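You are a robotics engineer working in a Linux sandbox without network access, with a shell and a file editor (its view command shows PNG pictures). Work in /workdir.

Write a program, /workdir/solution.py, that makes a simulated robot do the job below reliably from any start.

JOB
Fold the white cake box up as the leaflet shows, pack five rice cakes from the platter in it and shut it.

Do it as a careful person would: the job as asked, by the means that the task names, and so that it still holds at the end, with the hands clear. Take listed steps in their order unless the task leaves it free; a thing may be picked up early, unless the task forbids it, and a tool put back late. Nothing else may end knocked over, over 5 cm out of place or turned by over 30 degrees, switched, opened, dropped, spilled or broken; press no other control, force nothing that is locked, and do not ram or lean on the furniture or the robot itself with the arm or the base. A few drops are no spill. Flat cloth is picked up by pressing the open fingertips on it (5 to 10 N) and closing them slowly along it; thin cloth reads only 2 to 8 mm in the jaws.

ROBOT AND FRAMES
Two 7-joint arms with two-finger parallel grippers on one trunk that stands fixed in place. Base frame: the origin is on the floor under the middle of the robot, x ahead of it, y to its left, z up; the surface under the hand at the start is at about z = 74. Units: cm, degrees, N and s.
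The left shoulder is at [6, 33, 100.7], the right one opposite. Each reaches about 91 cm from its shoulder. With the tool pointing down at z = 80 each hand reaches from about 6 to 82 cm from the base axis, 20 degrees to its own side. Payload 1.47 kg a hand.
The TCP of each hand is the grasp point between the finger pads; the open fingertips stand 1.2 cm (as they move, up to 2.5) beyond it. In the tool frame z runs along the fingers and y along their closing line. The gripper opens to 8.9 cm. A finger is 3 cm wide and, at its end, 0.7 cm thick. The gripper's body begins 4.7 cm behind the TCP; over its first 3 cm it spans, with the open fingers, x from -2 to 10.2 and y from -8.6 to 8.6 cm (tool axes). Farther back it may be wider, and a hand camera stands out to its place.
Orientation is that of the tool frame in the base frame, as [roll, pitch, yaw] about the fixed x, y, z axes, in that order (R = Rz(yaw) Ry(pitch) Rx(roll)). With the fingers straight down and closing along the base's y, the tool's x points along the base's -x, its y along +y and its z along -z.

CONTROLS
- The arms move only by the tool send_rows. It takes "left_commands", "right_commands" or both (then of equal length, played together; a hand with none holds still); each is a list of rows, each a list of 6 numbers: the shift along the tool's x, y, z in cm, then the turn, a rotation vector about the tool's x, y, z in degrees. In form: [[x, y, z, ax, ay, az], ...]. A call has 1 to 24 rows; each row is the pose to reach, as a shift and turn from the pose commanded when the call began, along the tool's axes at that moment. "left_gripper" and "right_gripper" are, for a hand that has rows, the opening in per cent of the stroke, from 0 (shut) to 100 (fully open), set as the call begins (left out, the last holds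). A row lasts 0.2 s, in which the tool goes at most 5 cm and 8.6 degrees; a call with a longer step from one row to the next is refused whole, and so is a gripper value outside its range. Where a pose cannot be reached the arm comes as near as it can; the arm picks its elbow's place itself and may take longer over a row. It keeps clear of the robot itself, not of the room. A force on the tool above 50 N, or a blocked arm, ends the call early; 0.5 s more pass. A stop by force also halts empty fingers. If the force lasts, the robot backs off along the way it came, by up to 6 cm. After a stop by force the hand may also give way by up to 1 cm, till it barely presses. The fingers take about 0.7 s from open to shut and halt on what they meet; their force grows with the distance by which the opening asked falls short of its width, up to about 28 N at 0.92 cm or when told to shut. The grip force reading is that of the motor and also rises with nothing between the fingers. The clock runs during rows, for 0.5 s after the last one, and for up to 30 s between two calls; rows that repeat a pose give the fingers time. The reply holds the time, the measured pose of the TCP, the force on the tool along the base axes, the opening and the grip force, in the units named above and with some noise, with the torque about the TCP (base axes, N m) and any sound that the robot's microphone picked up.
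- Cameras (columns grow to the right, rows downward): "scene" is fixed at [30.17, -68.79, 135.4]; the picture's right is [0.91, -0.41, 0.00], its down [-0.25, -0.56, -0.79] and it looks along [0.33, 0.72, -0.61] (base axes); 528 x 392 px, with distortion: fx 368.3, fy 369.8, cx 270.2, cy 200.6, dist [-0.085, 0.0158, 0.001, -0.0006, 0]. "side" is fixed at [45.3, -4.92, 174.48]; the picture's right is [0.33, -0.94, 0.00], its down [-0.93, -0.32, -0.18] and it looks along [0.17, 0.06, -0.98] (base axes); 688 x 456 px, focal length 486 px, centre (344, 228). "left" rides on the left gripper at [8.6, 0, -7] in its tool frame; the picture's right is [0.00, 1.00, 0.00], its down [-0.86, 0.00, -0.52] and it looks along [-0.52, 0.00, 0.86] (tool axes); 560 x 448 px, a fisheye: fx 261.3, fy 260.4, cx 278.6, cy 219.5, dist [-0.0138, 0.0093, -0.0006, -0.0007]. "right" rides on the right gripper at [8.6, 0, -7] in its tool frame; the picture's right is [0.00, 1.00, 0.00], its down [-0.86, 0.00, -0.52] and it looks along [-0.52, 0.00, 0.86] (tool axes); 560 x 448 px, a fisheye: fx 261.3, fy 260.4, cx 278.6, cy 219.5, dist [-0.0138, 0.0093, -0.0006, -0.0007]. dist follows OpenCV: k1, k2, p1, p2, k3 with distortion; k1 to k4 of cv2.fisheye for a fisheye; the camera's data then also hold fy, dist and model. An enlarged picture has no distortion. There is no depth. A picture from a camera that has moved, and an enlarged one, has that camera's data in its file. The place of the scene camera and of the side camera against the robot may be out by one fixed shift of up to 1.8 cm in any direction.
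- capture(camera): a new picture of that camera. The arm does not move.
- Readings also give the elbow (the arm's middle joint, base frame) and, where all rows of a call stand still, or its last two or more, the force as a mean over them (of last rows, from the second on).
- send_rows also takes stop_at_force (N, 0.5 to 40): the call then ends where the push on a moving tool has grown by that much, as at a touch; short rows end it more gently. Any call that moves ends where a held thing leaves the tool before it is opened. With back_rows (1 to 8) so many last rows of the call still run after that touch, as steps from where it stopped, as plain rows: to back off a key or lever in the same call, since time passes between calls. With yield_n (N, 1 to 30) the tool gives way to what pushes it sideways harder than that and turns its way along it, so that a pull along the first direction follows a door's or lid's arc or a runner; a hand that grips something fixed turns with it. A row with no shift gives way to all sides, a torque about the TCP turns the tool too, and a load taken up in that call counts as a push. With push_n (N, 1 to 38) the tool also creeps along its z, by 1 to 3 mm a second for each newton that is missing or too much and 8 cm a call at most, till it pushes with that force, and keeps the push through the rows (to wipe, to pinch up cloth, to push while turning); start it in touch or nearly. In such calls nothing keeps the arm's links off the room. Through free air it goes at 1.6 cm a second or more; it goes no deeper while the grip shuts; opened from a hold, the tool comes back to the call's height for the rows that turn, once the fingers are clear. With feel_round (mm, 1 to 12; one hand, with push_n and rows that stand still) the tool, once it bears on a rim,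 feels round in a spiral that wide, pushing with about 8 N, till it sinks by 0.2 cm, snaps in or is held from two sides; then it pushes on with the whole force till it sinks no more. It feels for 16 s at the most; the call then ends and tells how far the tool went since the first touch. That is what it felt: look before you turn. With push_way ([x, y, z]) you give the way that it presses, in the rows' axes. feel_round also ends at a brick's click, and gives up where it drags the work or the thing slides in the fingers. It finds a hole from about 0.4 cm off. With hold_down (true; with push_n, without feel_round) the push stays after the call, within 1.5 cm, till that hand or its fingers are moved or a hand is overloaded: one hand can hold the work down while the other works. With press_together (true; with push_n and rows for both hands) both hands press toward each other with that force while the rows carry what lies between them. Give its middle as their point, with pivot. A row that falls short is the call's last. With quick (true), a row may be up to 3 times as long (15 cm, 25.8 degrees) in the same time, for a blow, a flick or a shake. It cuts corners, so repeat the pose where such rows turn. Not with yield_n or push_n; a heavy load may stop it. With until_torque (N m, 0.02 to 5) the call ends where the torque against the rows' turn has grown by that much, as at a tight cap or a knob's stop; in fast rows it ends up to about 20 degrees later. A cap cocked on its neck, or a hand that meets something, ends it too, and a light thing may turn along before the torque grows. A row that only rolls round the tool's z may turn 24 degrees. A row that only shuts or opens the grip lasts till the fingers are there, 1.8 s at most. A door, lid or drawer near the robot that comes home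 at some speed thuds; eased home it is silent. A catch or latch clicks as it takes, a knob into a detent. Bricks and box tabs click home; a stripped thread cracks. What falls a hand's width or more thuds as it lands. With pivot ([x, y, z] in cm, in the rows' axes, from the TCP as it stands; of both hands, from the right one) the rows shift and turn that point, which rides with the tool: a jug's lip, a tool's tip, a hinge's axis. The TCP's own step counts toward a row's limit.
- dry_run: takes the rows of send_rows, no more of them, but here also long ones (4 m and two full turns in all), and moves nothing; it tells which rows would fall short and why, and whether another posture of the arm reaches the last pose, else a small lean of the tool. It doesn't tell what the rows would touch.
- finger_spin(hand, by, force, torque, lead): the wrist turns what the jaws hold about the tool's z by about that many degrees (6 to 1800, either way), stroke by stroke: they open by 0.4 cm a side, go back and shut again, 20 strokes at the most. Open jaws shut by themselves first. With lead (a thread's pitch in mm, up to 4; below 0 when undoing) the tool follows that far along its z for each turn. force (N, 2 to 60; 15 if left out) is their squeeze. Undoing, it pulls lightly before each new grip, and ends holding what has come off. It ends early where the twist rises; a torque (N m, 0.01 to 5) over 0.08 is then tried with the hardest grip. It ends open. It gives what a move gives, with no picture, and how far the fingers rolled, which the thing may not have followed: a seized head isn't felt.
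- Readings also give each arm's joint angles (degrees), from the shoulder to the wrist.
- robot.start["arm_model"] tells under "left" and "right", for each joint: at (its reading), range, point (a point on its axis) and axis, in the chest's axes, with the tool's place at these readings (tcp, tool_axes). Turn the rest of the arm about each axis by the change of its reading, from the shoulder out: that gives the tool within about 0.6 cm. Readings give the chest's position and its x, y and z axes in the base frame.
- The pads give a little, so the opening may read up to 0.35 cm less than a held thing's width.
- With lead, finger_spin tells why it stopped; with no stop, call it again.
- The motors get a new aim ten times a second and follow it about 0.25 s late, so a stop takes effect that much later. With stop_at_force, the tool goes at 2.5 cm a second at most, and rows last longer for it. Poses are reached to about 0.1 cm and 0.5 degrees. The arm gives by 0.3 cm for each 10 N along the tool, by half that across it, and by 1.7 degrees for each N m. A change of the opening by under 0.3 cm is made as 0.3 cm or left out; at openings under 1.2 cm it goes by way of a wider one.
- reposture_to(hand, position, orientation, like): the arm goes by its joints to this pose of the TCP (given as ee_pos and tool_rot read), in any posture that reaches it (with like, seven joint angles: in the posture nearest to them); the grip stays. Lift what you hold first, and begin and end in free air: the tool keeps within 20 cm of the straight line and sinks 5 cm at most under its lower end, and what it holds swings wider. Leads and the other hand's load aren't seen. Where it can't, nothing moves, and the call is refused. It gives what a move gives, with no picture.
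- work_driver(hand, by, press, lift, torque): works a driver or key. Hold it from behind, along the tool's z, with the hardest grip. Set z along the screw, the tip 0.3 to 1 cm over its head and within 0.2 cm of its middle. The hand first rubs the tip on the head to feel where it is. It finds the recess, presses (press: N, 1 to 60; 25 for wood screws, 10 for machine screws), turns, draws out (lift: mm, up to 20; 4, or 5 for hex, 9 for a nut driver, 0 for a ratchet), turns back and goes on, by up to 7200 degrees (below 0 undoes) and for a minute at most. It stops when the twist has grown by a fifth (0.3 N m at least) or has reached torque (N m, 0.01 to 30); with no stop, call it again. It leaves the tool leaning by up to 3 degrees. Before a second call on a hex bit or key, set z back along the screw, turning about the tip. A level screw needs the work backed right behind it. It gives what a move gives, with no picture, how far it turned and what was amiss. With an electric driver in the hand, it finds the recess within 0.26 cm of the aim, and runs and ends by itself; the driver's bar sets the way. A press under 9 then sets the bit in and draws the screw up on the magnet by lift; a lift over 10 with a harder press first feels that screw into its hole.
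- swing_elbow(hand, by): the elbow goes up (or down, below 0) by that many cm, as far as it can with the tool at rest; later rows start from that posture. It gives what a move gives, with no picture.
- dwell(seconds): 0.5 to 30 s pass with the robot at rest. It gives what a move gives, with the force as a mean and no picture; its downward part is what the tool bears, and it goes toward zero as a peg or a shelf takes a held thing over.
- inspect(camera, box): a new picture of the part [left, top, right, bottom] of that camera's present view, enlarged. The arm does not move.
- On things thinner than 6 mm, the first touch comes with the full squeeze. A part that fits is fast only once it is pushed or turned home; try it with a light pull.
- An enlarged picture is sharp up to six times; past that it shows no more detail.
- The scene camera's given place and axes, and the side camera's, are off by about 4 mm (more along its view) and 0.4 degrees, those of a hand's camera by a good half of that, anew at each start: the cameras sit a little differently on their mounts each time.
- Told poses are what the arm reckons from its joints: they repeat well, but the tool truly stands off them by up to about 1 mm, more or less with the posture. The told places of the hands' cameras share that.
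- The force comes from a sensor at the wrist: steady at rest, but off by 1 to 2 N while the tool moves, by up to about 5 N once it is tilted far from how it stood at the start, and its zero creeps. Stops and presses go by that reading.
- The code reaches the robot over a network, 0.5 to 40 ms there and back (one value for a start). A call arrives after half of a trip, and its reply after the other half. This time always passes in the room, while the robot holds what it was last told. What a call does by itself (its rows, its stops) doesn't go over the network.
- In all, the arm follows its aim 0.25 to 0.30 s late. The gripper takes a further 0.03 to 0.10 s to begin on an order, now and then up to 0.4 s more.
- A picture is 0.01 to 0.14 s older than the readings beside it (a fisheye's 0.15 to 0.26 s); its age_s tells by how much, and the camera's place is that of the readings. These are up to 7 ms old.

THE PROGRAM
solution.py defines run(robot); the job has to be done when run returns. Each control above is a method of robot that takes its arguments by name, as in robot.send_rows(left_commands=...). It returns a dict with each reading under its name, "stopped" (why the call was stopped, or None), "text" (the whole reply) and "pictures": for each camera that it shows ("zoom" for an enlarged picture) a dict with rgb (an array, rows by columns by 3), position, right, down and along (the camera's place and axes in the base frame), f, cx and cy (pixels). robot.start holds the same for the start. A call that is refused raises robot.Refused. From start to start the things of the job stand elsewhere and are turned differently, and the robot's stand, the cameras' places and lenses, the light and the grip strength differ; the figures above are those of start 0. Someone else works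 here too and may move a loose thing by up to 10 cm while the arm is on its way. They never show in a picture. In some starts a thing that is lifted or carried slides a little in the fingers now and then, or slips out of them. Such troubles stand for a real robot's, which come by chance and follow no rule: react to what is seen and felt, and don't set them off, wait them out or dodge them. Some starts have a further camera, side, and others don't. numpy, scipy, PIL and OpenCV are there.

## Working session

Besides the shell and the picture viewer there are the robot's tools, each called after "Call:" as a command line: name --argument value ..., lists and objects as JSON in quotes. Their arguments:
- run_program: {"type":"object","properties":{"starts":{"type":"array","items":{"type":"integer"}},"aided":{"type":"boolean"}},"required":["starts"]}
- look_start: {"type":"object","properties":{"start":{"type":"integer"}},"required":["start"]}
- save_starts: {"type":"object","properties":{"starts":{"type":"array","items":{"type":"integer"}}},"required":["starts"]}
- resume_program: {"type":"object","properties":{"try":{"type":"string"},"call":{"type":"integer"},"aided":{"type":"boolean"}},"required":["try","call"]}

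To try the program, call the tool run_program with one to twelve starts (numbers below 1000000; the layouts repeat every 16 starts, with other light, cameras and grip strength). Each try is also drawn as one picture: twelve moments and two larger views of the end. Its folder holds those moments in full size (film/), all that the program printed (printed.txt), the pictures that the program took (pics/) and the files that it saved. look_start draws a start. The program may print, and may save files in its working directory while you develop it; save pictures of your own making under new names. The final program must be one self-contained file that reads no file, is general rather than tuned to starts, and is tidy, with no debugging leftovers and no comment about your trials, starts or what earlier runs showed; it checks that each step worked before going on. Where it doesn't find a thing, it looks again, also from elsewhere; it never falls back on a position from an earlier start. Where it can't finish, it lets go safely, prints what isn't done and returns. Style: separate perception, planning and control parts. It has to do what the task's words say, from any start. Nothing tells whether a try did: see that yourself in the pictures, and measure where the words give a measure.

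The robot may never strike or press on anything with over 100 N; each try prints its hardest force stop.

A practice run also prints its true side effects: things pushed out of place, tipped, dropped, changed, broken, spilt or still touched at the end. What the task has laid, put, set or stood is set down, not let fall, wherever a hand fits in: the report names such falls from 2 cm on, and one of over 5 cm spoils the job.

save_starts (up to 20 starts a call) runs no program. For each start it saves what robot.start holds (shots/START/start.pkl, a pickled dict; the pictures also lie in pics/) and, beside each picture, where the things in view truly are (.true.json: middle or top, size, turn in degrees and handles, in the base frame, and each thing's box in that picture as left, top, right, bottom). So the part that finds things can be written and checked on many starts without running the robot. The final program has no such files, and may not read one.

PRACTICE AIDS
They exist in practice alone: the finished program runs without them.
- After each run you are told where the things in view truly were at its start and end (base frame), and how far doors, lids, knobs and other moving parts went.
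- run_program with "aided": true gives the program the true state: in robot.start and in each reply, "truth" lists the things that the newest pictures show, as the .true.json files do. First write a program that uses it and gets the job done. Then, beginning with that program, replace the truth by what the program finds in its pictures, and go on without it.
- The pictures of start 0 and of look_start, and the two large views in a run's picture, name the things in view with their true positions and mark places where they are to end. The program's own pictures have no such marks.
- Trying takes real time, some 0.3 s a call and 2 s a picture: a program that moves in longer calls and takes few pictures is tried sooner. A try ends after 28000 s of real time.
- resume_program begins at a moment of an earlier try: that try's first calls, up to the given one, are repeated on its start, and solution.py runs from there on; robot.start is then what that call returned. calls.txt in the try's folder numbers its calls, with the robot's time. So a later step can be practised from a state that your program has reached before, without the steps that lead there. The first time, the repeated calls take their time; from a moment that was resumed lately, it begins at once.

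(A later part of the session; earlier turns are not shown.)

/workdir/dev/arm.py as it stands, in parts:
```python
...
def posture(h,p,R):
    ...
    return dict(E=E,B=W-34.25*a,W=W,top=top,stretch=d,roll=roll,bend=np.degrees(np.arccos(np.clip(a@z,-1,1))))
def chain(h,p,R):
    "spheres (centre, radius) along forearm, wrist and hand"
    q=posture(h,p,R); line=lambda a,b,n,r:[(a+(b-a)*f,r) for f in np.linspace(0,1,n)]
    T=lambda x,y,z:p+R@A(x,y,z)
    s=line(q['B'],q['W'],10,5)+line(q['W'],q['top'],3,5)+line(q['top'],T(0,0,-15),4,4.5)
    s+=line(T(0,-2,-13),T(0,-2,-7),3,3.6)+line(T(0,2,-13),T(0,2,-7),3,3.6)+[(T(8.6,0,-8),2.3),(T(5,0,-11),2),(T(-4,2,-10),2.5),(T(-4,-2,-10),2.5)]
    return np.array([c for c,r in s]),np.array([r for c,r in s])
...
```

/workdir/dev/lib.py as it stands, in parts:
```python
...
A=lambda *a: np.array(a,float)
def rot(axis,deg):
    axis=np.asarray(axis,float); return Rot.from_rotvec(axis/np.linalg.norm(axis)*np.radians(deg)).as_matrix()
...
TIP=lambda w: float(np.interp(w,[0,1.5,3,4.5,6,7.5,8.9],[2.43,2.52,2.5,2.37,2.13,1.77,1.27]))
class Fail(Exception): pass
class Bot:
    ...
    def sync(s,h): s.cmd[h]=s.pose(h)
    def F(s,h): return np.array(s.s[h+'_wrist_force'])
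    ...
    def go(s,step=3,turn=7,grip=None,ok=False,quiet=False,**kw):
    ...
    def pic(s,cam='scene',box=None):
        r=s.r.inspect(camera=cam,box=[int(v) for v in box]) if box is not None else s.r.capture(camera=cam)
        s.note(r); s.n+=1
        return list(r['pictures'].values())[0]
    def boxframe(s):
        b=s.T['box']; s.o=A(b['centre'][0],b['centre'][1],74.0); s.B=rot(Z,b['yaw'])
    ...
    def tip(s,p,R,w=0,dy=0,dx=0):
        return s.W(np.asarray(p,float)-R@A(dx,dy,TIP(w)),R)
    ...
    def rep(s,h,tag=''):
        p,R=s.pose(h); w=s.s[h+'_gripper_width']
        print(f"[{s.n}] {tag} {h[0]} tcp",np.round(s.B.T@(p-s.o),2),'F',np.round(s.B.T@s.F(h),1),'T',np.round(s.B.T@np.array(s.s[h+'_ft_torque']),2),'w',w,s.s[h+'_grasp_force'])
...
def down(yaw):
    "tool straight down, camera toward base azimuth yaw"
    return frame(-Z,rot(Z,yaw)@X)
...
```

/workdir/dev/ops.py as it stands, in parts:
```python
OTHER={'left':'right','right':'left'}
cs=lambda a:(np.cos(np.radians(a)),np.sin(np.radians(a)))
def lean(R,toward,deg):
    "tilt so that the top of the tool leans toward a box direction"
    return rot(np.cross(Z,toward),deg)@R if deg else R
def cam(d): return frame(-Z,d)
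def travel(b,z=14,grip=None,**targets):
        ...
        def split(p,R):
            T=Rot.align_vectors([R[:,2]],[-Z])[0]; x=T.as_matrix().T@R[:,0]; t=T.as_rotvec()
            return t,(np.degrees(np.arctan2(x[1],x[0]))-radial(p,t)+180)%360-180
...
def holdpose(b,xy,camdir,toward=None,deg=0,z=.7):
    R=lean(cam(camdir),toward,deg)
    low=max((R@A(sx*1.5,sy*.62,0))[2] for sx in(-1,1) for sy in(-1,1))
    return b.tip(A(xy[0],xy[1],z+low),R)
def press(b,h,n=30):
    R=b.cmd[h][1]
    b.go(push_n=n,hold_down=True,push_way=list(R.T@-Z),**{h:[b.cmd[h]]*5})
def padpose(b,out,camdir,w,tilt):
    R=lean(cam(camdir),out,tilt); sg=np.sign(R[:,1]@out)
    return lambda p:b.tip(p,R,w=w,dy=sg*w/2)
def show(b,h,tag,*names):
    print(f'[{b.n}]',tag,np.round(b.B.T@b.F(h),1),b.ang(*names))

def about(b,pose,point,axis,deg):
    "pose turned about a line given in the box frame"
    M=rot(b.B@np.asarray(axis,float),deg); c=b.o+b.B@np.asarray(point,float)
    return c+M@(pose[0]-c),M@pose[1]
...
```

```bash
cd /workdir; python3 - <<'E'
s=open('dev/arm.py').read()
s=s[:s.index('def chain')]
s+='''def hand_spheres(w):
    t=TIP(w); s=[(8.8,0,-7.9,2.2),(5,0,-11,2)]
    for g in(-1,1):
        s+=[(x,g*(w/2+.31),t-z,.6) for x in(-1,1) for z in(.6,1.9,3.3)]
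        s+=[(0,g*(w/2+1),t-2.8,1),(0,g*(2.6+.44*w),t-4.6,1.1),(0,g*(4+.38*w),t-6.4,1.2),(0,g*2.6,-7.4,2.8),(0,g*2,-10,3.4),(0,g*1.8,-13,3.7),(-4.2,g*2.2,-10,2.1)]
    return np.array(s)
def spheres(h,p,R,w):
    "spheres (x, y, z, radius) along forearm, wrist and hand"
    q=posture(h,p,R); line=lambda a,b,n,r:np.c_[np.linspace(a,b,n),np.full(n,r)]
    s=hand_spheres(w); s[:,:3]=p+s[:,:3]@R.T
    return np.vstack([s,line(q['B'],q['W'],10,5),line(q['W'],q['top'],3,5),line(q['top'],p-15*R[:,2],4,4.5)]),q
def gap(a,b):
    return (np.linalg.norm(a[:,None,:3]-b[None,:,:3],axis=2)-a[:,None,3]-b[None,:,3]).min()
def ease(q): return min((64.5-q['stretch'])*.7,(170-abs(q['roll']))/8)
'''
open('dev/arm.py','w').write(s)
E
cat > dev/box.py <<'E'
def mirror(P): return [(-x,y) for x,y in P]
def rect(x,y0,y1,x1=None): x1=x1 or x; return [(x,y0),(x1,y1),(-x1,y1),(-x,y0)]
PANELS={'base':(None,None,None,rect(8.65,-8.15,8.15)),
 'front wall':('base',(0,-8.15),(0,-1),rect(8.8,-8.15,-12.97)),
 'wall top':('front wall',(0,-12.97),(0,-1),rect(8.4,-12.97,-13.63)),
 'inner wall':('wall top',(0,-13.63),(0,-1),rect(8.35,-13.63,-18.3,8.1)),
 'back wall':('base',(0,8.15),(0,1),rect(8.65,8.15,12.97)),
 'lid':('back wall',(0,12.97),(0,1),rect(8.25,12.97,28.25)),
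 'lid flap':('lid',(0,28.25),(0,1),rect(7.7,28.25,32.15,6.55))}
SIDE={1:'right',-1:'left'}
for s,n in SIDE.items():
    m=(lambda P:P) if s>0 else mirror
    PANELS[n+' side']=('base',(s*8.65,0),(s,0),m([(8.65,-7.85),(13.45,-7.85),(13.45,7.85),(8.65,7.85)]))
    PANELS[n+' front ear']=(n+' side',(0,-7.85),(0,-1),m([(8.95,-7.85),(8.95,-13.8),(12.2,-13.8),(13.25,-11.8),(13.25,-7.85)]))
    PANELS[n+' back ear']=(n+' side',(0,7.85),(0,1),m([(8.95,7.85),(8.95,13.3),(12.2,13.3),(13.25,11.3),(13.25,7.85)]))
    PANELS[n+' lid wing']=('lid',(s*8.25,0),(s,0),m([(8.25,13.55),(9.0,13.75),(9.8,14.3),(10.6,15.15),(11.4,16.4),(12.15,17.95),(12.15,26.1),(8.25,27.5)]))
def placed(name,P,ang):
    "points of the flat blank (z from the table) carried along with their panel"
    P=np.array(P,float)
    while PANELS[name][0]:
        par,c,out,_=PANELS[name]; c=A(*c,.15)
        if ang.get(name): P=c+(P-c)@rot(np.cross(A(*out,0),Z),ang[name]).T
        name=par
    return P
def outline(name,ang,z=.15): return placed(name,[(x,y,z) for x,y in PANELS[name][3]],ang)
def rim(name,ang,step=1.):
    P=outline(name,ang); return np.vstack([np.linspace(a,c,int(np.linalg.norm(c-a)/step)+2) for a,c in zip(P,np.roll(P,-1,0))])
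E
cat > dev/ops2.py <<'E'
def angles(b): return {k:t['now'] for k,t in b.T.items() if 'now' in t}
def walls(b,ang=None):
    ang=angles(b) if ang is None else ang
    P=np.vstack([rim(n,ang) for n in PANELS]); P=P[P[:,2]>.8]
    P=np.vstack([P,A(0,0,-50)])
    return np.c_[b.o+P@b.B.T,np.full(len(P),.15)]
def pick_holder(b,options,spot,leans=(0,14,27),say=True):
    "options: (hand, [(p,R,w)..], tag); returns the best option and holder pose"
    W=walls(b); best=None
    for h,keys,tag in options:
        S=[spheres(h,*k) for k in keys]; m0=min(ease(q) for _,q in S); S=np.vstack([s for s,_ in S]); o=OTHER[h]
        if best and m0<best[0]: continue
        xy=spot(tag) if callable(spot) else spot
        for deg in leans:
            for la in (range(0,360,45) if deg else [0]):
                for ca in range(0,360,30):
                    pose=holdpose(b,xy,rot(Z,ca)@X,rot(Z,la)@X,deg)
                    H,q=spheres(o,*pose,0); m=min(m0,ease(q),4)-deg*.02-abs(q['roll'])*.002
                    if best and m<best[0]: continue
                    m=min(m,gap(H,W)*2+1-deg*.02,gap(H,S)-deg*.02)
                    if not best or m>best[0]: best=(m,h,tag,pose,(deg,la,ca))
    if say: print('plan %.1f'%best[0],best[1],best[2],best[4])
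    return best[1:4]
def lift_way(r,push=1.2,top=42):
    "(distance from the hinge, tip height)"
    way=[(r+.2,-.1),(r-push,-.1),(r-push,-.1)]
    for a in np.linspace(3,top,14):
        c,s=cs(a); way.append((r*c-np.interp(a,[25,top],[push,.4]),r*s-.15))
    return way
def side(b,s,top=114,then=None):
    nm=SIDE[s]+' side'; out=X*s; opts=[]
    for h in OTHER:
        for e in(1,-1):
            for y in (0,):
                P=padpose(b,out,Y*e,6,4.5); hinge=A(s*8.65,y,0)
                keys=[(*P(hinge+out*d+Z*z),6) for d,z in((5.8,0),(3.6,0),(3,3),(0,3))]
                if then is None or then(h,e): opts.append((h,keys,(e,y)))
    h,(e,y),hp=pick_holder(b,opts,lambda t:(-s*5,t[1])); o=OTHER[h]
    P=padpose(b,out,Y*e,6,4.5); hinge=A(s*8.65,y,0); Q=lambda d,z:P(hinge+out*d+Z*z)
    travel(b,grip={h:6,o:0},**{h:Q(5.8,1),o:hp}); press(b,o)
    b.go(step=.5,**{h:[Q(5.5,-.08)]})
    b.go(step=.4,**{h:[Q(*k) for k in lift_way(4.8)]}); b.pic(h); show(b,h,'lifted',nm)
    if angles(b)[nm]<30: raise Fail('lift')
    b.go(step=.4,**{h:[Q(2,3),Q(.15,2.5),Q(.15,1.2)]}); b.pic(h); show(b,h,'90',nm)
    R=cam(Y*e); g=b.tip(hinge+Z*1.2,R,0)
    b.go(step=.8,grip={h:0},**{h:[g]*2+[g]}); b.pic(h); show(b,h,'pinched',nm); b.rep(h)
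    b.go(**{o:[(b.cmd[o][0]+Z*12,b.cmd[o][1])]}); b.sync(o)
    return h,e
def park(b,h):
    travel(b,z=22,**{h:(A(38,28 if h=='left' else -48,96),down(-40 if h=='left' else 20))})
def overbend(b,h,s,top):
    nm=SIDE[s]+' side'; g=b.cmd[h]; c=A(s*8.65,0,.15)
    b.go(turn=3,**{h:[about(b,g,c,-Y*s,a) for a in np.linspace(0,top-90,9)[1:]]}); b.pic(h); show(b,h,'over',nm); b.rep(h)
    b.go(turn=4,**{h:[about(b,g,c,-Y*s,a) for a in np.linspace(top-90,0,7)[1:]]}); b.rep(h)
    b.go(grip={h:3},**{h:[g]*2}); b.pic(h); show(b,h,'rest',nm)
def slide(b,h,xy,yaw):
    p,R=b.cmd[h]; lp,lR=b.B.T@(p-b.o),b.B.T@R
    y0=np.degrees(np.arctan2(b.B[1,0],b.B[0,0])); dy=(yaw-y0+180)%360-180; way=[]; o1=A(*xy,74)
    for f in np.linspace(0,1,int(max(abs(dy)/4,np.linalg.norm(o1-b.o)/2))+2)[1:]:
        B=rot(Z,y0+dy*f); way.append((b.o+(o1-b.o)*f+B@lp,B@lR))
    b.go(**{h:way}); b.o,b.B=o1,rot(Z,yaw)
E
cat > dev/e7.py <<'E'
def run(robot):
    b=Bot(robot); b.boxframe()
    def ok(h,e):
        r0=posture(h,*b.tip(A(8.65,0,1),cam(Y*e)))['roll']; r1=posture(h,A(37.35,-12,78),rot(Z,180)@cam(Y*e))['roll']
        return abs(r1-r0-((180-b.T['box']['yaw']+180)%360-180))<90
    h,e=side(b,1,then=ok); park(b,OTHER[h])
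    slide(b,h,(46,-12),180); b.pic(h); show(b,h,'slid')
    overbend(b,h,1,114)
    b.boxframe()
    h,e=side(b,-1); park(b,OTHER[h]); overbend(b,h,-1,114)
    park(b,h); b.pic(h); b.pic('scene'); print(b.ang())
E
dev/mk dev/arm.py dev/box.py dev/ops.py dev/ops2.py dev/e7.py
```

```text
(no output)
```

Call:
run_program --starts '[7]' --aided true

```text
start 7: the program crashed; ended at 18 s after 6 calls; force stops 0; side effects: cake box is still touched; picture: runs/022_start7/film.png
truly, at the start (base frame, cm): white cake box middle [56.7, -8.0, 74.1], turned -169.0 degrees; rice cake middle [51.6, 15.8, 76.1], turned -143.0 degrees; white cake box inside top [56.7, -8.1, 74.3], turned -169.0 degrees; rice cake middle [47.1, 22.6, 76.1], turned 150.0 degrees; rice cake middle [52.2, 28.9, 76.1], turned 83.0 degrees; rice cake middle [59.8, 26.1, 76.1], turned 16.0 degrees; rice cake middle [59.4, 18.0, 76.1], turned -76.0 degrees; platter middle [54.0, 22.3, 74.5], turned -164.0 degrees; white cake box right side middle [45.8, -10.0, 74.1], turned to -0.0 degrees (shut 90.0, open 0.0); white cake box right front ear middle [43.8, 0.6, 74.1], turned to -0.0 degrees (shut 90.0, open 0.0); white cake box inner wall middle [53.7, 7.8, 74.1], turned to -0.0 degrees (shut 90.0, open 0.0); white cake box right back ear middle [47.8, -20.3, 74.1], turned to 0.0 degrees (shut 90.0, open 0.0); white cake box wall top middle [54.2, 5.1, 74.1], turned to -0.0 degrees (shut 90.0, open 0.0); white cake box front wall middle [54.7, 2.4, 74.1], turned to -0.0 degrees (shut 90.0, open 0.0); white cake box back wall middle [58.6, -18.4, 74.1], turned to -0.0 degrees (shut 90.0, open 0.0); white cake box right lid wing middle [50.7, -30.4, 74.1], turned to 0.0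 degrees (shut 90.0, open 0.0)
truly, at the end (base frame, cm): white cake box middle [57.3, -8.2, 74.1], turned -169.0 degrees; rice cake middle [51.6, 15.8, 76.1], turned -143.0 degrees; white cake box inside top [57.4, -8.4, 74.3], turned -169.0 degrees; rice cake middle [47.1, 22.6, 76.1], turned 150.0 degrees; rice cake middle [52.2, 28.9, 76.1], turned 83.0 degrees; rice cake middle [59.8, 26.1, 76.1], turned 16.0 degrees; rice cake middle [59.4, 18.0, 76.1], turned -76.0 degrees; white cake box right side middle [46.4, -10.3, 74.2], turned to 1.0 degrees (shut 90.0, open 0.0); white cake box left side middle [68.2, -6.2, 74.2], turned to 0.1 degrees (shut 90.0, open 0.0); white cake box right front ear middle [44.5, 0.3, 74.2], turned to 0.0 degrees (shut 90.0, open 0.0); white cake box front wall middle [55.4, 2.2, 74.2], turned to 0.0 degrees (shut 90.0, open 0.0); white cake box right back ear middle [48.4, -20.6, 74.2], turned to 0.0 degrees (shut 90.0, open 0.0); white cake box left front ear middle [66.2, 4.3, 74.2], turned to 0.0 degrees (shut 90.0, open 0.0); white cake box back wall middle [59.3, -18.6, 74.1], turned to 0.1 degrees (shut 90.0, open 0.0); white cake box left back ear middle [70.1, -16.6, 74.2], turned to 0.1 degrees (shut 90.0, open 0.0); white cake box wall top middle [54.9, 4.8, 74.2], turned to -0.0 degrees (shut 90.0, open 0.0)
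truly, parts that move: white cake box right side turns from 90 (shut) to 0 (open) degrees: -0 at the start, -0 to 1 on the way, 1 at the end; white cake box right front ear turns from 90 (shut) to 0 (open) degrees: -0 at the start, -0 to -0 on the way, 0 at the end; white cake box inner wall turns from 90 (shut) to 0 (open) degrees: -0 at the start, -0 to -0 on the way, -0 at the end; white cake box right back ear turns from 90 (shut) to 0 (open) degrees: 0 at the start, 0 to 0 on the way, 0 at the end; white cake box wall top turns from 90 (shut) to 0 (open) degrees: -0 at the start, -0 to -0 on the way, -0 at the end; white cake box front wall turns from 90 (shut) to 0 (open) degrees: -0 at the start, -0 to -0 on the way, 0 at the end; white cake box back wall turns from 90 (shut) to 0 (open) degrees: -0 at the start, -0 to 0.1 on the way, 0.1 at the end; white cake box right lid wing turns from 90 (shut) to 0 (open) degrees: 0 at the start, 0 to 0 on the way, 0 at the end
plan 1.5 right (1, 0) (14, 225, 180)
[6] lifted [ 0.   0.  -0.1] right side=1 box [57.3, -8.2, 74.1] -169.0 tilt 0
Traceback (most recent call last):
  File "solution.py", line 256, in run
    h,e=side(b,1,then=ok); park(b,OTHER[h])
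        ~~~~^^^^^^^^^^^^^
  File "solution.py", line 232, in side
    if angles(b)[nm]<30: raise Fail('lift')
                         ^^^^^^^^^^^^^^^^^^
<run_path>.Fail: lift
```

```bash
cd /workdir; cat > dev/e8.py <<'E'
def run(robot):
    b=Bot(robot); b.boxframe(); s=1; out=X; h,o='right','left'; nm='right side'
    P=padpose(b,out,Y,6,4.5); hinge=A(s*8.65,0,0); Q=lambda d,z:P(hinge+out*d+Z*z)
    hp=holdpose(b,(-5,0),-X,rot(Z,225)@X,14)
    travel(b,grip={h:6,o:0},**{h:Q(5.8,1),o:hp}); b.rep(o,'above'); press(b,o); b.rep(o,'pressed'); b.pic(h); show(b,h,'',nm)
    for d,z in[(5.5,0),(5.5,-.1),(5,-.1),(4.6,-.1),(4.2,-.1),(3.8,-.1),(3.4,-.1),(3.4,.1),(3.4,.3),(3.4,.5),(3.35,.8),(3.3,1.1)]:
        b.go(step=.4,**{h:[Q(d,z)]}); p=b.B.T@(b.pose(h)[0]-Q(d,z)[0]); q=b.B.T@(b.pose(o)[0]-hp[0])
        print(d,z,'err',p.round(2),'F',(b.B.T@b.F(h)).round(1),'w',b.s[h+'_gripper_width'],'| hold',q.round(2),(b.B.T@b.F(o)).round(1),'|',(b.B.T@(A(*b.T['box']['centre'])-b.o)).round(1)[:2],b.T[nm]['now'])
E
dev/mk dev/arm.py dev/box.py dev/ops.py dev/ops2.py dev/e8.py
```

```text
(no output)
```

Call:
run_program --starts '[7]' --aided true

```text
start 7: the program ran to its end; ended at 20 s after 16 calls; force stops 0; side effects: cake box is still touched; cake box right side is still touched; picture: runs/023_start7/film.png
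truly, at the start (base frame, cm): white cake box middle [56.7, -8.0, 74.1], turned -169.0 degrees; rice cake middle [51.6, 15.8, 76.1], turned -143.0 degrees; white cake box inside top [56.7, -8.1, 74.3], turned -169.0 degrees; rice cake middle [47.1, 22.6, 76.1], turned 150.0 degrees; rice cake middle [52.2, 28.9, 76.1], turned 83.0 degrees; rice cake middle [59.8, 26.1, 76.1], turned 16.0 degrees; rice cake middle [59.4, 18.0, 76.1], turned -76.0 degrees; platter middle [54.0, 22.3, 74.5], turned -164.0 degrees; white cake box right side middle [45.8, -10.0, 74.1], turned to -0.0 degrees (shut 90.0, open 0.0); white cake box right front ear middle [43.8, 0.6, 74.1], turned to -0.0 degrees (shut 90.0, open 0.0); white cake box inner wall middle [53.7, 7.8, 74.1], turned to -0.0 degrees (shut 90.0, open 0.0); white cake box right back ear middle [47.8, -20.3, 74.1], turned to 0.0 degrees (shut 90.0, open 0.0); white cake box wall top middle [54.2, 5.1, 74.1], turned to -0.0 degrees (shut 90.0, open 0.0); white cake box front wall middle [54.7, 2.4, 74.1], turned to -0.0 degrees (shut 90.0, open 0.0); white cake box back wall middle [58.6, -18.4, 74.1], turned to -0.0 degrees (shut 90.0, open 0.0); white cake box right lid wing middle [50.7, -30.4, 74.1], turned to 0.0 degrees (shut 90.0, open 0.0)
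truly, at the end (base frame, cm): white cake box middle [57.3, -8.3, 74.1], turned -170.0 degrees; rice cake middle [51.6, 15.8, 76.1], turned -143.0 degrees; white cake box inside top [57.4, -8.4, 74.3], turned -170.0 degrees; rice cake middle [47.1, 22.6, 76.1], turned 150.0 degrees; rice cake middle [52.2, 28.9, 76.1], turned 83.0 degrees; rice cake middle [59.8, 26.1, 76.1], turned 16.0 degrees; rice cake middle [59.4, 18.0, 76.1], turned -76.0 degrees; white cake box right side middle [46.5, -10.3, 74.5], turned to 9.1 degrees (shut 90.0, open 0.0); white cake box left side middle [68.2, -6.3, 74.1], turned to 0.1 degrees (shut 90.0, open 0.0); white cake box right front ear middle [44.5, 0.3, 74.5], turned to 0.0 degrees (shut 90.0, open 0.0); white cake box right back ear middle [48.4, -20.6, 74.5], turned to 0.0 degrees (shut 90.0, open 0.0); white cake box front wall middle [55.4, 2.1, 74.2], turned to 0.0 degrees (shut 90.0, open 0.0); white cake box left front ear middle [66.3, 4.3, 74.2], turned to 0.0 degrees (shut 90.0, open 0.0); white cake box back wall middle [59.2, -18.7, 74.1], turned to 0.1 degrees (shut 90.0, open 0.0); white cake box left back ear middle [70.1, -16.6, 74.1], turned to 0.1 degrees (shut 90.0, open 0.0); white cake box wall top middle [54.9, 4.8, 74.2], turned to -0.0 degrees (shut 90.0, open 0.0)
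truly, parts that move: white cake box right side turns from 90 (shut) to 0 (open) degrees: -0 at the start, -0 to 9.1 on the way, 9.1 at the end; white cake box right front ear turns from 90 (shut) to 0 (open) degrees: -0 at the start, -0 to -0 on the way, 0 at the end; white cake box inner wall turns from 90 (shut) to 0 (open) degrees: -0 at the start, -0 to -0 on the way, -0 at the end; white cake box right back ear turns from 90 (shut) to 0 (open) degrees: 0 at the start, 0 to 0 on the way, 0 at the end; white cake box wall top turns from 90 (shut) to 0 (open) degrees: -0 at the start, -0 to -0 on the way, -0 at the end; white cake box front wall turns from 90 (shut) to 0 (open) degrees: -0 at the start, -0 to -0 on the way, 0 at the end; white cake box back wall turns from 90 (shut) to 0 (open) degrees: -0 at the start, -0 to 0.1 on the way, 0.1 at the end; white cake box right lid wing turns from 90 (shut) to 0 (open) degrees: 0 at the start, 0 to 0 on the way, 0 at the end
[2] above l tcp [-5.4  -0.41  3.45] F [-0.4 -0.  -0.4] T [ 0.02 -0.09 -0.02] w 0.0 20.4
[3] pressed l tcp [-5.58 -0.18  2.92] F [ 6.9 -8.3 27.7] T [-0.17  0.04  0.05] w 0.0 21.9
[4]  [-0.1  0.   0. ] right side=0 box [56.9, -8.1, 74.1] -169.0 tilt 0
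5.5 0 err [ 0.02 -0.07  0.1 ] F [-0.1 -0.1  0.1] w 6.01 | hold [-0.17  0.25 -0.5 ] [ 7.6 -8.7 29.3] | [-0.2  0.1] 0.0
5.5 -0.1 err [ 0.   -0.05  0.12] F [ 0.3 -0.3  1.9] w 6.01 | hold [-0.18  0.25 -0.5 ] [ 7.1 -8.7 29.1] | [-0.2  0.1] 0.0
5 -0.1 err [ 0.09 -0.03  0.09] F [ 1.9 -0.4  3.3] w 6.04 | hold [-0.18  0.26 -0.5 ] [ 6.9 -8.3 29. ] | [-0.2  0.2] 0.0
4.6 -0.1 err [ 0.08 -0.08  0.12] F [ 1.3 -0.5  3.1] w 6.04 | hold [-0.19  0.26 -0.5 ] [ 6.9 -8.2 28.9] | [-0.2  0.2] 0.0
4.2 -0.1 err [ 0.26 -0.1   0.09] F [ 4.1 -0.8  3.5] w 6.08 | hold [-0.19  0.27 -0.5 ] [ 6.5 -7.8 28.7] | [-0.2  0.2] -0.0
3.8 -0.1 err [ 0.5  -0.07  0.04] F [ 7.6 -0.2  5.2] w 6.16 | hold [-0.29  0.29 -0.51] [ 5.1 -7.8 28.8] | [-0.4  0.3] -0.0
3.4 -0.1 err [ 0.69 -0.03 -0.01] F [11.9  0.9  6.8] w 6.24 | hold [-0.43  0.39 -0.53] [ 2.5 -5.4 28.1] | [-0.5  0.3] -0.0
3.4 0.1 err [ 0.69 -0.03 -0.2 ] F [11.   0.   3.9] w 6.24 | hold [-0.44  0.39 -0.53] [ 2.3 -5.1 29.2] | [-0.5  0.3] 0.0
3.4 0.3 err [ 0.67  0.02 -0.33] F [9.3 0.1 0. ] w 6.16 | hold [-0.5   0.4  -0.51] [ 1.8 -4.3 28.9] | [-0.6  0.3] 0.3
3.4 0.5 err [ 0.64  0.05 -0.34] F [ 9.1 -0.4 -0.6] w 6.16 | hold [-0.51  0.41 -0.51] [ 1.5 -4.1 28.9] | [-0.5  0.4] 2.5
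3.35 0.8 err [ 0.65  0.05 -0.41] F [ 9.8  0.3 -1. ] w 6.16 | hold [-0.52  0.41 -0.51] [ 1.2 -3.9 28.6] | [-0.5  0.4] 5.4
3.3 1.1 err [ 0.67  0.06 -0.4 ] F [ 9.3  0.2 -1.5] w 6.16 | hold [-0.53  0.42 -0.51] [ 0.9 -3.7 28.8] | [-0.5  0.4] 9.1
```

```bash
cd /workdir; python3 - <<'E'
s=open('dev/ops2.py').read()
old=s[s.index('def lift_way'):s.index('def side')]
new='''def lift(b,h,Q,out,r,N=15,top=44):
    "Q(d,z): pose with the pad d from the hinge and the tip z high"
    n=b.B@out; b.go(step=.5,**{h:[Q(r+.7,0)]}); f0=b.F(h)@n; d=r-1.2
    for k in range(4):
        b.go(step=.4,**{h:[Q(d,0)]}); f=b.F(h)@n-f0
        if f>N-2: break
        d-=min(.8,(N-f)/10)
    give=(b.pose(h)[0]-Q(d,0)[0])@n+.012*f; shift=d+give-r
    print('  push %.1f N give %.2f shift %.2f'%(f,give,shift),(b.B.T@(A(*b.T['box']['centre'])-b.o)).round(1)[:2])
    way=[Q(d,.2)]
    for a in np.linspace(3,top,14):
        c,s=cs(a); k=np.interp(a,[22,top],[1,.3]); way.append(Q(r*c+(d-r)*k+shift*(1-k)*.7,r*s+.25*k))
    b.go(step=.45,**{h:way}); b.o=b.o+n*shift*.7
'''
s=s.replace(old,new)
s=s.replace('''    b.go(step=.5,**{h:[Q(5.5,-.08)]})
    b.go(step=.4,**{h:[Q(*k) for k in lift_way(4.8)]}); b.pic(h)''','''    b.pic(h); b.boxframe(); lift(b,h,Q,out,4.8); b.pic(h)''')
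open('dev/ops2.py','w').write(s)
E
dev/mk dev/arm.py dev/box.py dev/ops.py dev/ops2.py dev/e7.py
```

```text
(no output)
```

Call:
run_program --starts '[7]' --aided true

```text
start 7: the program crashed; ended at 20 s after 9 calls; force stops 0; side effects: cake box is still touched; picture: runs/024_start7/film.png
truly, at the start (base frame, cm): white cake box middle [56.7, -8.0, 74.1], turned -169.0 degrees; rice cake middle [51.6, 15.8, 76.1], turned -143.0 degrees; white cake box inside top [56.7, -8.1, 74.3], turned -169.0 degrees; rice cake middle [47.1, 22.6, 76.1], turned 150.0 degrees; rice cake middle [52.2, 28.9, 76.1], turned 83.0 degrees; rice cake middle [59.8, 26.1, 76.1], turned 16.0 degrees; rice cake middle [59.4, 18.0, 76.1], turned -76.0 degrees; platter middle [54.0, 22.3, 74.5], turned -164.0 degrees; white cake box right side middle [45.8, -10.0, 74.1], turned to -0.0 degrees (shut 90.0, open 0.0); white cake box right front ear middle [43.8, 0.6, 74.1], turned to -0.0 degrees (shut 90.0, open 0.0); white cake box inner wall middle [53.7, 7.8, 74.1], turned to -0.0 degrees (shut 90.0, open 0.0); white cake box right back ear middle [47.8, -20.3, 74.1], turned to 0.0 degrees (shut 90.0, open 0.0); white cake box wall top middle [54.2, 5.1, 74.1], turned to -0.0 degrees (shut 90.0, open 0.0); white cake box front wall middle [54.7, 2.4, 74.1], turned to -0.0 degrees (shut 90.0, open 0.0); white cake box back wall middle [58.6, -18.4, 74.1], turned to -0.0 degrees (shut 90.0, open 0.0); white cake box right lid wing middle [50.7, -30.4, 74.1], turned to 0.0 degrees (shut 90.0, open 0.0)
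truly, at the end (base frame, cm): white cake box middle [57.5, -8.2, 74.1], turned -170.0 degrees; rice cake middle [51.6, 15.8, 76.1], turned -143.0 degrees; white cake box inside top [57.5, -8.4, 74.3], turned -170.0 degrees; rice cake middle [47.1, 22.6, 76.1], turned 150.0 degrees; rice cake middle [52.2, 28.9, 76.1], turned 83.0 degrees; rice cake middle [59.8, 26.1, 76.1], turned 16.0 degrees; rice cake middle [59.4, 18.0, 76.1], turned -76.0 degrees; white cake box right side middle [46.6, -10.2, 74.5], turned to 7.8 degrees (shut 90.0, open 0.0); white cake box left side middle [68.4, -6.2, 74.2], turned to 0.1 degrees (shut 90.0, open 0.0); white cake box front wall middle [55.6, 2.2, 74.2], turned to 0.1 degrees (shut 90.0, open 0.0); white cake box right back ear middle [48.5, -20.5, 74.5], turned to 0.1 degrees (shut 90.0, open 0.0); white cake box right front ear middle [44.7, 0.4, 74.5], turned to 0.0 degrees (shut 90.0, open 0.0); white cake box left front ear middle [66.4, 4.4, 74.2], turned to 0.0 degrees (shut 90.0, open 0.0); white cake box back wall middle [59.4, -18.6, 74.1], turned to 0.1 degrees (shut 90.0, open 0.0); white cake box left back ear middle [70.2, -16.5, 74.2], turned to 0.1 degrees (shut 90.0, open 0.0); white cake box wall top middle [55.1, 4.9, 74.2], turned to -0.0 degrees (shut 90.0, open 0.0)
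truly, parts that move: white cake box right side turns from 90 (shut) to 0 (open) degrees: -0 at the start, -0 to 7.8 on the way, 7.8 at the end; white cake box right front ear turns from 90 (shut) to 0 (open) degrees: -0 at the start, -0 to -0 on the way, 0 at the end; white cake box inner wall turns from 90 (shut) to 0 (open) degrees: -0 at the start, -0 to -0 on the way, -0 at the end; white cake box right back ear turns from 90 (shut) to 0 (open) degrees: 0 at the start, 0 to 0.1 on the way, 0.1 at the end; white cake box wall top turns from 90 (shut) to 0 (open) degrees: -0 at the start, -0 to -0 on the way, -0 at the end; white cake box front wall turns from 90 (shut) to 0 (open) degrees: -0 at the start, -0 to 0.1 on the way, 0.1 at the end; white cake box back wall turns from 90 (shut) to 0 (open) degrees: -0 at the start, -0 to 0.1 on the way, 0.1 at the end; white cake box right lid wing turns from 90 (shut) to 0 (open) degrees: 0 at the start, 0 to 0 on the way, 0 at the end
plan 1.5 right (1, 0) (14, 225, 180)
  push 14.8 N give 0.99 shift -0.59 [-0.5  0.2]
[9] lifted [0.  0.  0.1] right side=8 box [57.5, -8.2, 74.1] -170.0 tilt 0
Traceback (most recent call last):
  File "solution.py", line 262, in run
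    h,e=side(b,1,then=ok); park(b,OTHER[h])
        ~~~~^^^^^^^^^^^^^
  File "solution.py", line 238, in side
    if angles(b)[nm]<30: raise Fail('lift')
                         ^^^^^^^^^^^^^^^^^^
<run_path>.Fail: lift
```

```bash
cd /workdir; python3 - <<'E'
s=open('dev/ops2.py').read()
s=s.replace("k=np.interp(a,[22,top],[1,.3]); way.append(Q(r*c+(d-r)*k+shift*(1-k)*.7,r*s+.25*k))","way.append(Q(r*c+d-r,r*s+.1))")
s=s.replace('''    if angles(b)[nm]<30: raise Fail('lift')
    b.go(step=.4,**{h:[Q(2,3),Q(.15,2.5),Q(.15,1.2)]})''','''    b.go(step=.8,**{h:[Q(5.4,3),Q(5.4,.2)]}); show(b,h,'rest',nm)
    if angles(b)[nm]<7: raise Fail('lift')
    b.go(step=.45,**{h:[Q(3.7,.2),Q(3.4,.8),Q(2.9,1.6),Q(2.2,2.2),Q(1.2,2.3),Q(.15,1.8),Q(.15,1.2)]})''')
open('dev/ops2.py','w').write(s)
E
dev/mk dev/arm.py dev/box.py dev/ops.py dev/ops2.py dev/e7.py
```

```text
(no output)
```

Call:
run_program --starts '[7]' --aided true

```text
start 7: the program crashed; ended at 34 s after 17 calls; force stops 0; side effects: cake box right side is still touched; picture: runs/025_start7/film.png
truly, at the start (base frame, cm): white cake box middle [56.7, -8.0, 74.1], turned -169.0 degrees; rice cake middle [51.6, 15.8, 76.1], turned -143.0 degrees; white cake box inside top [56.7, -8.1, 74.3], turned -169.0 degrees; rice cake middle [47.1, 22.6, 76.1], turned 150.0 degrees; rice cake middle [52.2, 28.9, 76.1], turned 83.0 degrees; rice cake middle [59.8, 26.1, 76.1], turned 16.0 degrees; rice cake middle [59.4, 18.0, 76.1], turned -76.0 degrees; platter middle [54.0, 22.3, 74.5], turned -164.0 degrees; white cake box right side middle [45.8, -10.0, 74.1], turned to -0.0 degrees (shut 90.0, open 0.0); white cake box right front ear middle [43.8, 0.6, 74.1], turned to -0.0 degrees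 (shut 90.0, open 0.0); white cake box inner wall middle [53.7, 7.8, 74.1], turned to -0.0 degrees (shut 90.0, open 0.0); white cake box right back ear middle [47.8, -20.3, 74.1], turned to 0.0 degrees (shut 90.0, open 0.0); white cake box wall top middle [54.2, 5.1, 74.1], turned to -0.0 degrees (shut 90.0, open 0.0); white cake box front wall middle [54.7, 2.4, 74.1], turned to -0.0 degrees (shut 90.0, open 0.0); white cake box back wall middle [58.6, -18.4, 74.1], turned to -0.0 degrees (shut 90.0, open 0.0); white cake box right lid wing middle [50.7, -30.4, 74.1], turned to 0.0 degrees (shut 90.0, open 0.0)
truly, at the end (base frame, cm): white cake box middle [57.3, -8.0, 74.2], turned -169.0 degrees; rice cake middle [51.6, 15.8, 76.1], turned -143.0 degrees; white cake box inside top [57.4, -8.2, 74.4], turned -169.0 degrees; rice cake middle [47.1, 22.6, 76.1], turned 150.0 degrees; rice cake middle [52.2, 28.9, 76.1], turned 83.0 degrees; rice cake middle [59.8, 26.1, 76.1], turned 16.0 degrees; rice cake middle [59.4, 18.0, 76.1], turned -76.0 degrees; white cake box right side middle [48.8, -9.7, 76.7], turned to 88.8 degrees (shut 90.0, open 0.0); white cake box right front ear middle [46.8, 0.8, 76.7], turned to 0.0 degrees (shut 90.0, open 0.0); white cake box right back ear middle [50.8, -20.0, 76.7], turned to 0.1 degrees (shut 90.0, open 0.0); white cake box front wall middle [55.3, 2.3, 74.2], turned to 0.1 degrees (shut 90.0, open 0.0); white cake box back wall middle [59.4, -18.4, 74.2], turned to 0.1 degrees (shut 90.0, open 0.0); white cake box wall top middle [54.8, 5.0, 74.2], turned to -0.0 degrees (shut 90.0, open 0.0); white cake box inner wall middle [54.3, 7.7, 74.3], turned to -0.0 degrees (shut 90.0, open 0.0); white cake box left side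 middle [68.2, -5.9, 74.2], turned to 0.8 degrees (shut 90.0, open 0.0); white cake box right lid wing middle [51.5, -30.5, 74.4], turned to 0.0 degrees (shut 90.0, open 0.0)
truly, parts that move: white cake box right side turns from 90 (shut) to 0 (open) degrees: -0 at the start, -0 to 89 on the way, 88.8 at the end; white cake box right front ear turns from 90 (shut) to 0 (open) degrees: -0 at the start, -0 to -0 on the way, 0 at the end; white cake box inner wall turns from 90 (shut) to 0 (open) degrees: -0 at the start, -0 to -0 on the way, -0 at the end; white cake box right back ear turns from 90 (shut) to 0 (open) degrees: 0 at the start, 0 to 0.1 on the way, 0.1 at the end; white cake box wall top turns from 90 (shut) to 0 (open) degrees: -0 at the start, -0 to -0 on the way, -0 at the end; white cake box front wall turns from 90 (shut) to 0 (open) degrees: -0 at the start, -0 to 0.1 on the way, 0.1 at the end; white cake box back wall turns from 90 (shut) to 0 (open) degrees: -0 at the start, -0 to 0.3 on the way, 0.1 at the end; white cake box right lid wing turns from 90 (shut) to 0 (open) degrees: 0 at the start, 0 to 0 on the way, 0 at the end
plan 1.5 right (1, 0) (14, 225, 180)
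  push 15.2 N give 1.02 shift -0.62 [-0.5  0.2]
[9] lifted [10.2  1.9  5. ] right side=47 box [57.6, -8.2, 74.1] -170.0 tilt 0
[10] rest [ 0.1 -0.1  0. ] right side=19 box [57.6, -8.2, 74.1] -170.0 tilt 0
[12] 90 [ 2.9 -0.9  1.5] right side=80 box [57.6, -8.2, 74.1] -170.0 tilt 0
[14] pinched [-8.2  0.3 -0.1] right side=88 box [57.9, -8.2, 74.2] -169.0 tilt 1
[14]  r tcp [8.22 0.12 3.71] F [-8.2  0.3 -0.1] T [ 0.33  0.35 -0.07] w 0.29 24.6
  !17 the left forearm leant on something, up to 77 N | stopped in row 11 (left hand): the arm was blocked (forearm on something outside); the commanded pose is now the measured one
Traceback (most recent call last):
  File "solution.py", line 263, in run
    h,e=side(b,1,then=ok); park(b,OTHER[h])
                           ~~~~^^^^^^^^^^^^
  File "solution.py", line 246, in park
    travel(b,z=22,**{h:(A(38,28 if h=='left' else -48,96),down(-40 if h=='left' else 20))})
    ~~~~~~^^^^^^^^^^^^^^^^^^^^^^^^^^^^^^^^^^^^^^^^^^^^^^^^^^^^^^^^^^^^^^^^^^^^^^^^^^^^^^^^^
  File "solution.py", line 170, in travel
    b.go(step=4,turn=8.4,grip=grip,**ways)
    ~~~~^^^^^^^^^^^^^^^^^^^^^^^^^^^^^^^^^^
  File "solution.py", line 52, in go
    if not ok and not ('stop_at_force' in kw and not short): raise Fail(s.s['stopped'] or 'short')
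                                                             ^^^^^^^^^^^^^^^^^^^^^^^^^^^^^^^^^^^^^
<run_path>.Fail: stopped in row 11 (left hand): the arm was blocked (forearm on something outside); the commanded pose is now the measured one
```

```bash
cd /workdir; ls runs/025_start7 runs/025_start7/film; tail -3 runs/025_start7/calls.txt | cut -c1-600; python3 -c "
from PIL import Image
im=Image.open('runs/025_start7/film.png'); print(im.size)"
```

```text
runs/025_start7:
calls.txt
film
film.png
pics
printed.txt
solution.py

runs/025_start7/film:
00_0s.png
01_6s.png
02_6s.png
03_11s.png
04_11s.png
05_19s.png
06_19s.png
07_26s.png
08_26s.png
09_34s.png
10_34s.png
11_34s.png
15 28.8 s send_rows
16 30.1 s send_rows
17 33.6 s send_rows
(1280, 1000)
```

View /workdir/runs/025_start7/film.png

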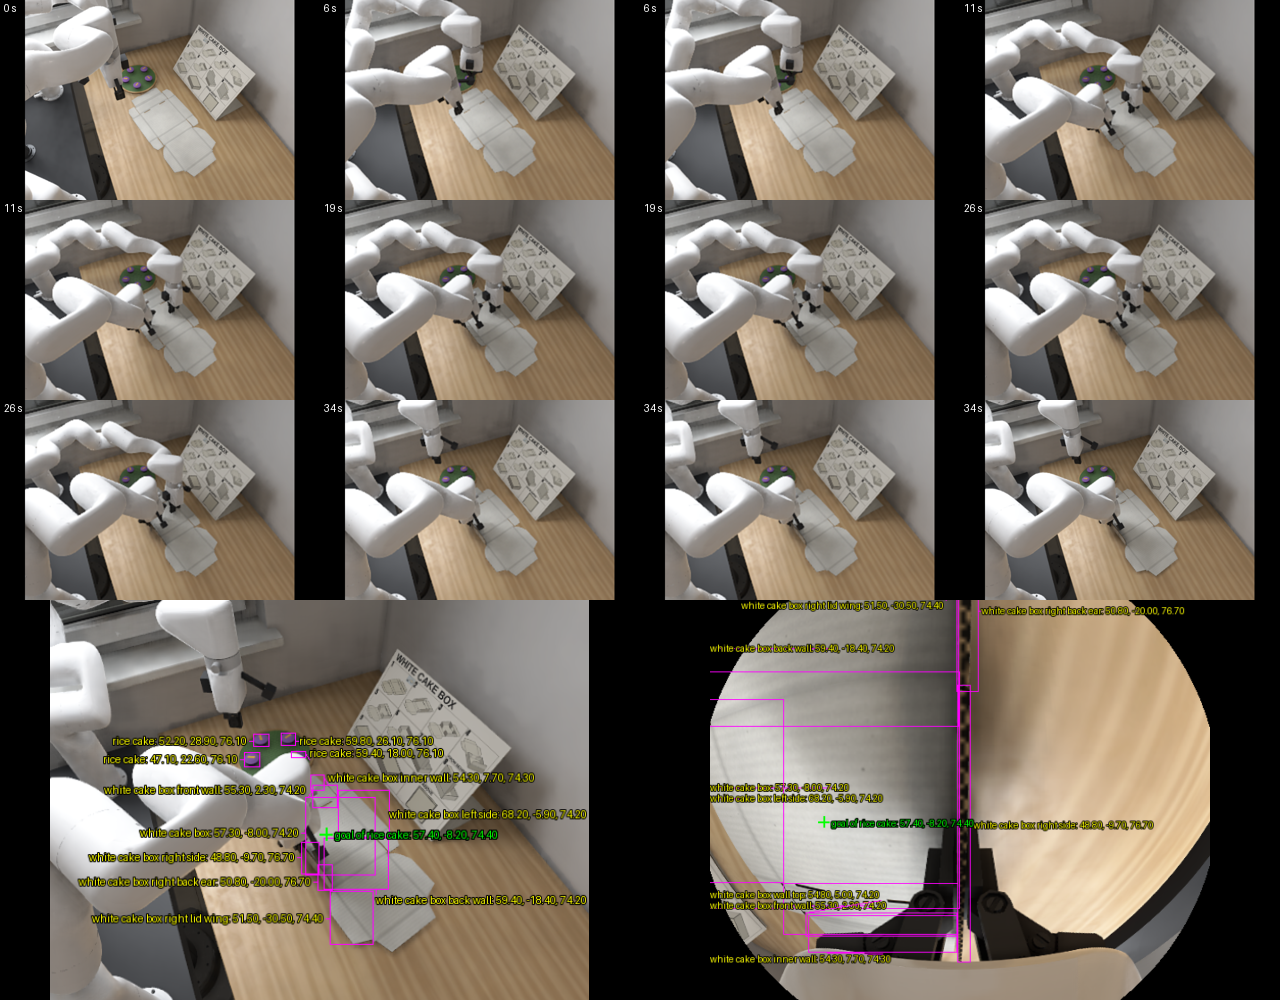

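```bash
cd /workdir; cat > dev/e9.py <<'E'
def run(robot):
    b=Bot(robot); b.o=A(0,0,74); b.B=np.eye(3); h='left'
    def el(t): print(t,b.s['left_ee_pos'],'elbow',b.s['left_elbow'],posture(h,*b.cmd[h])['E'].round(1),b.s['left_joint angles'])
    el('start')
    p0,R0=b.cmd[h]
    b.s=robot.swing_elbow(hand=h,by=10); el('swung'); print([l for l in b.s['text'].split('\n') if not l.startswith(('left_','right_','chest'))])
    travel(b,z=20,left=(A(48,22,96),down(-60))); el('a')
    travel(b,z=20,left=(A(38,28,96),down(-40))); el('b')
    travel(b,z=20,left=(A(55,0,90),down(-40))); el('c')
    travel(b,z=20,left=(A(45,25,96),down(-40))); el('d')
    travel(b,z=20,left=(A(55,0,90),lean(down(40),Y,25))); el('e')
    travel(b,z=20,left=(A(45,20,96),down(-40))); el('f')
    travel(b,z=20,left=(A(55,0,90),lean(down(-90),X,-25))); el('g')
    travel(b,z=20,left=(A(45,20,96),down(-40))); el('h')
E
dev/mk dev/arm.py dev/box.py dev/ops.py dev/ops2.py dev/e9.py
```

```text
(no output)
```

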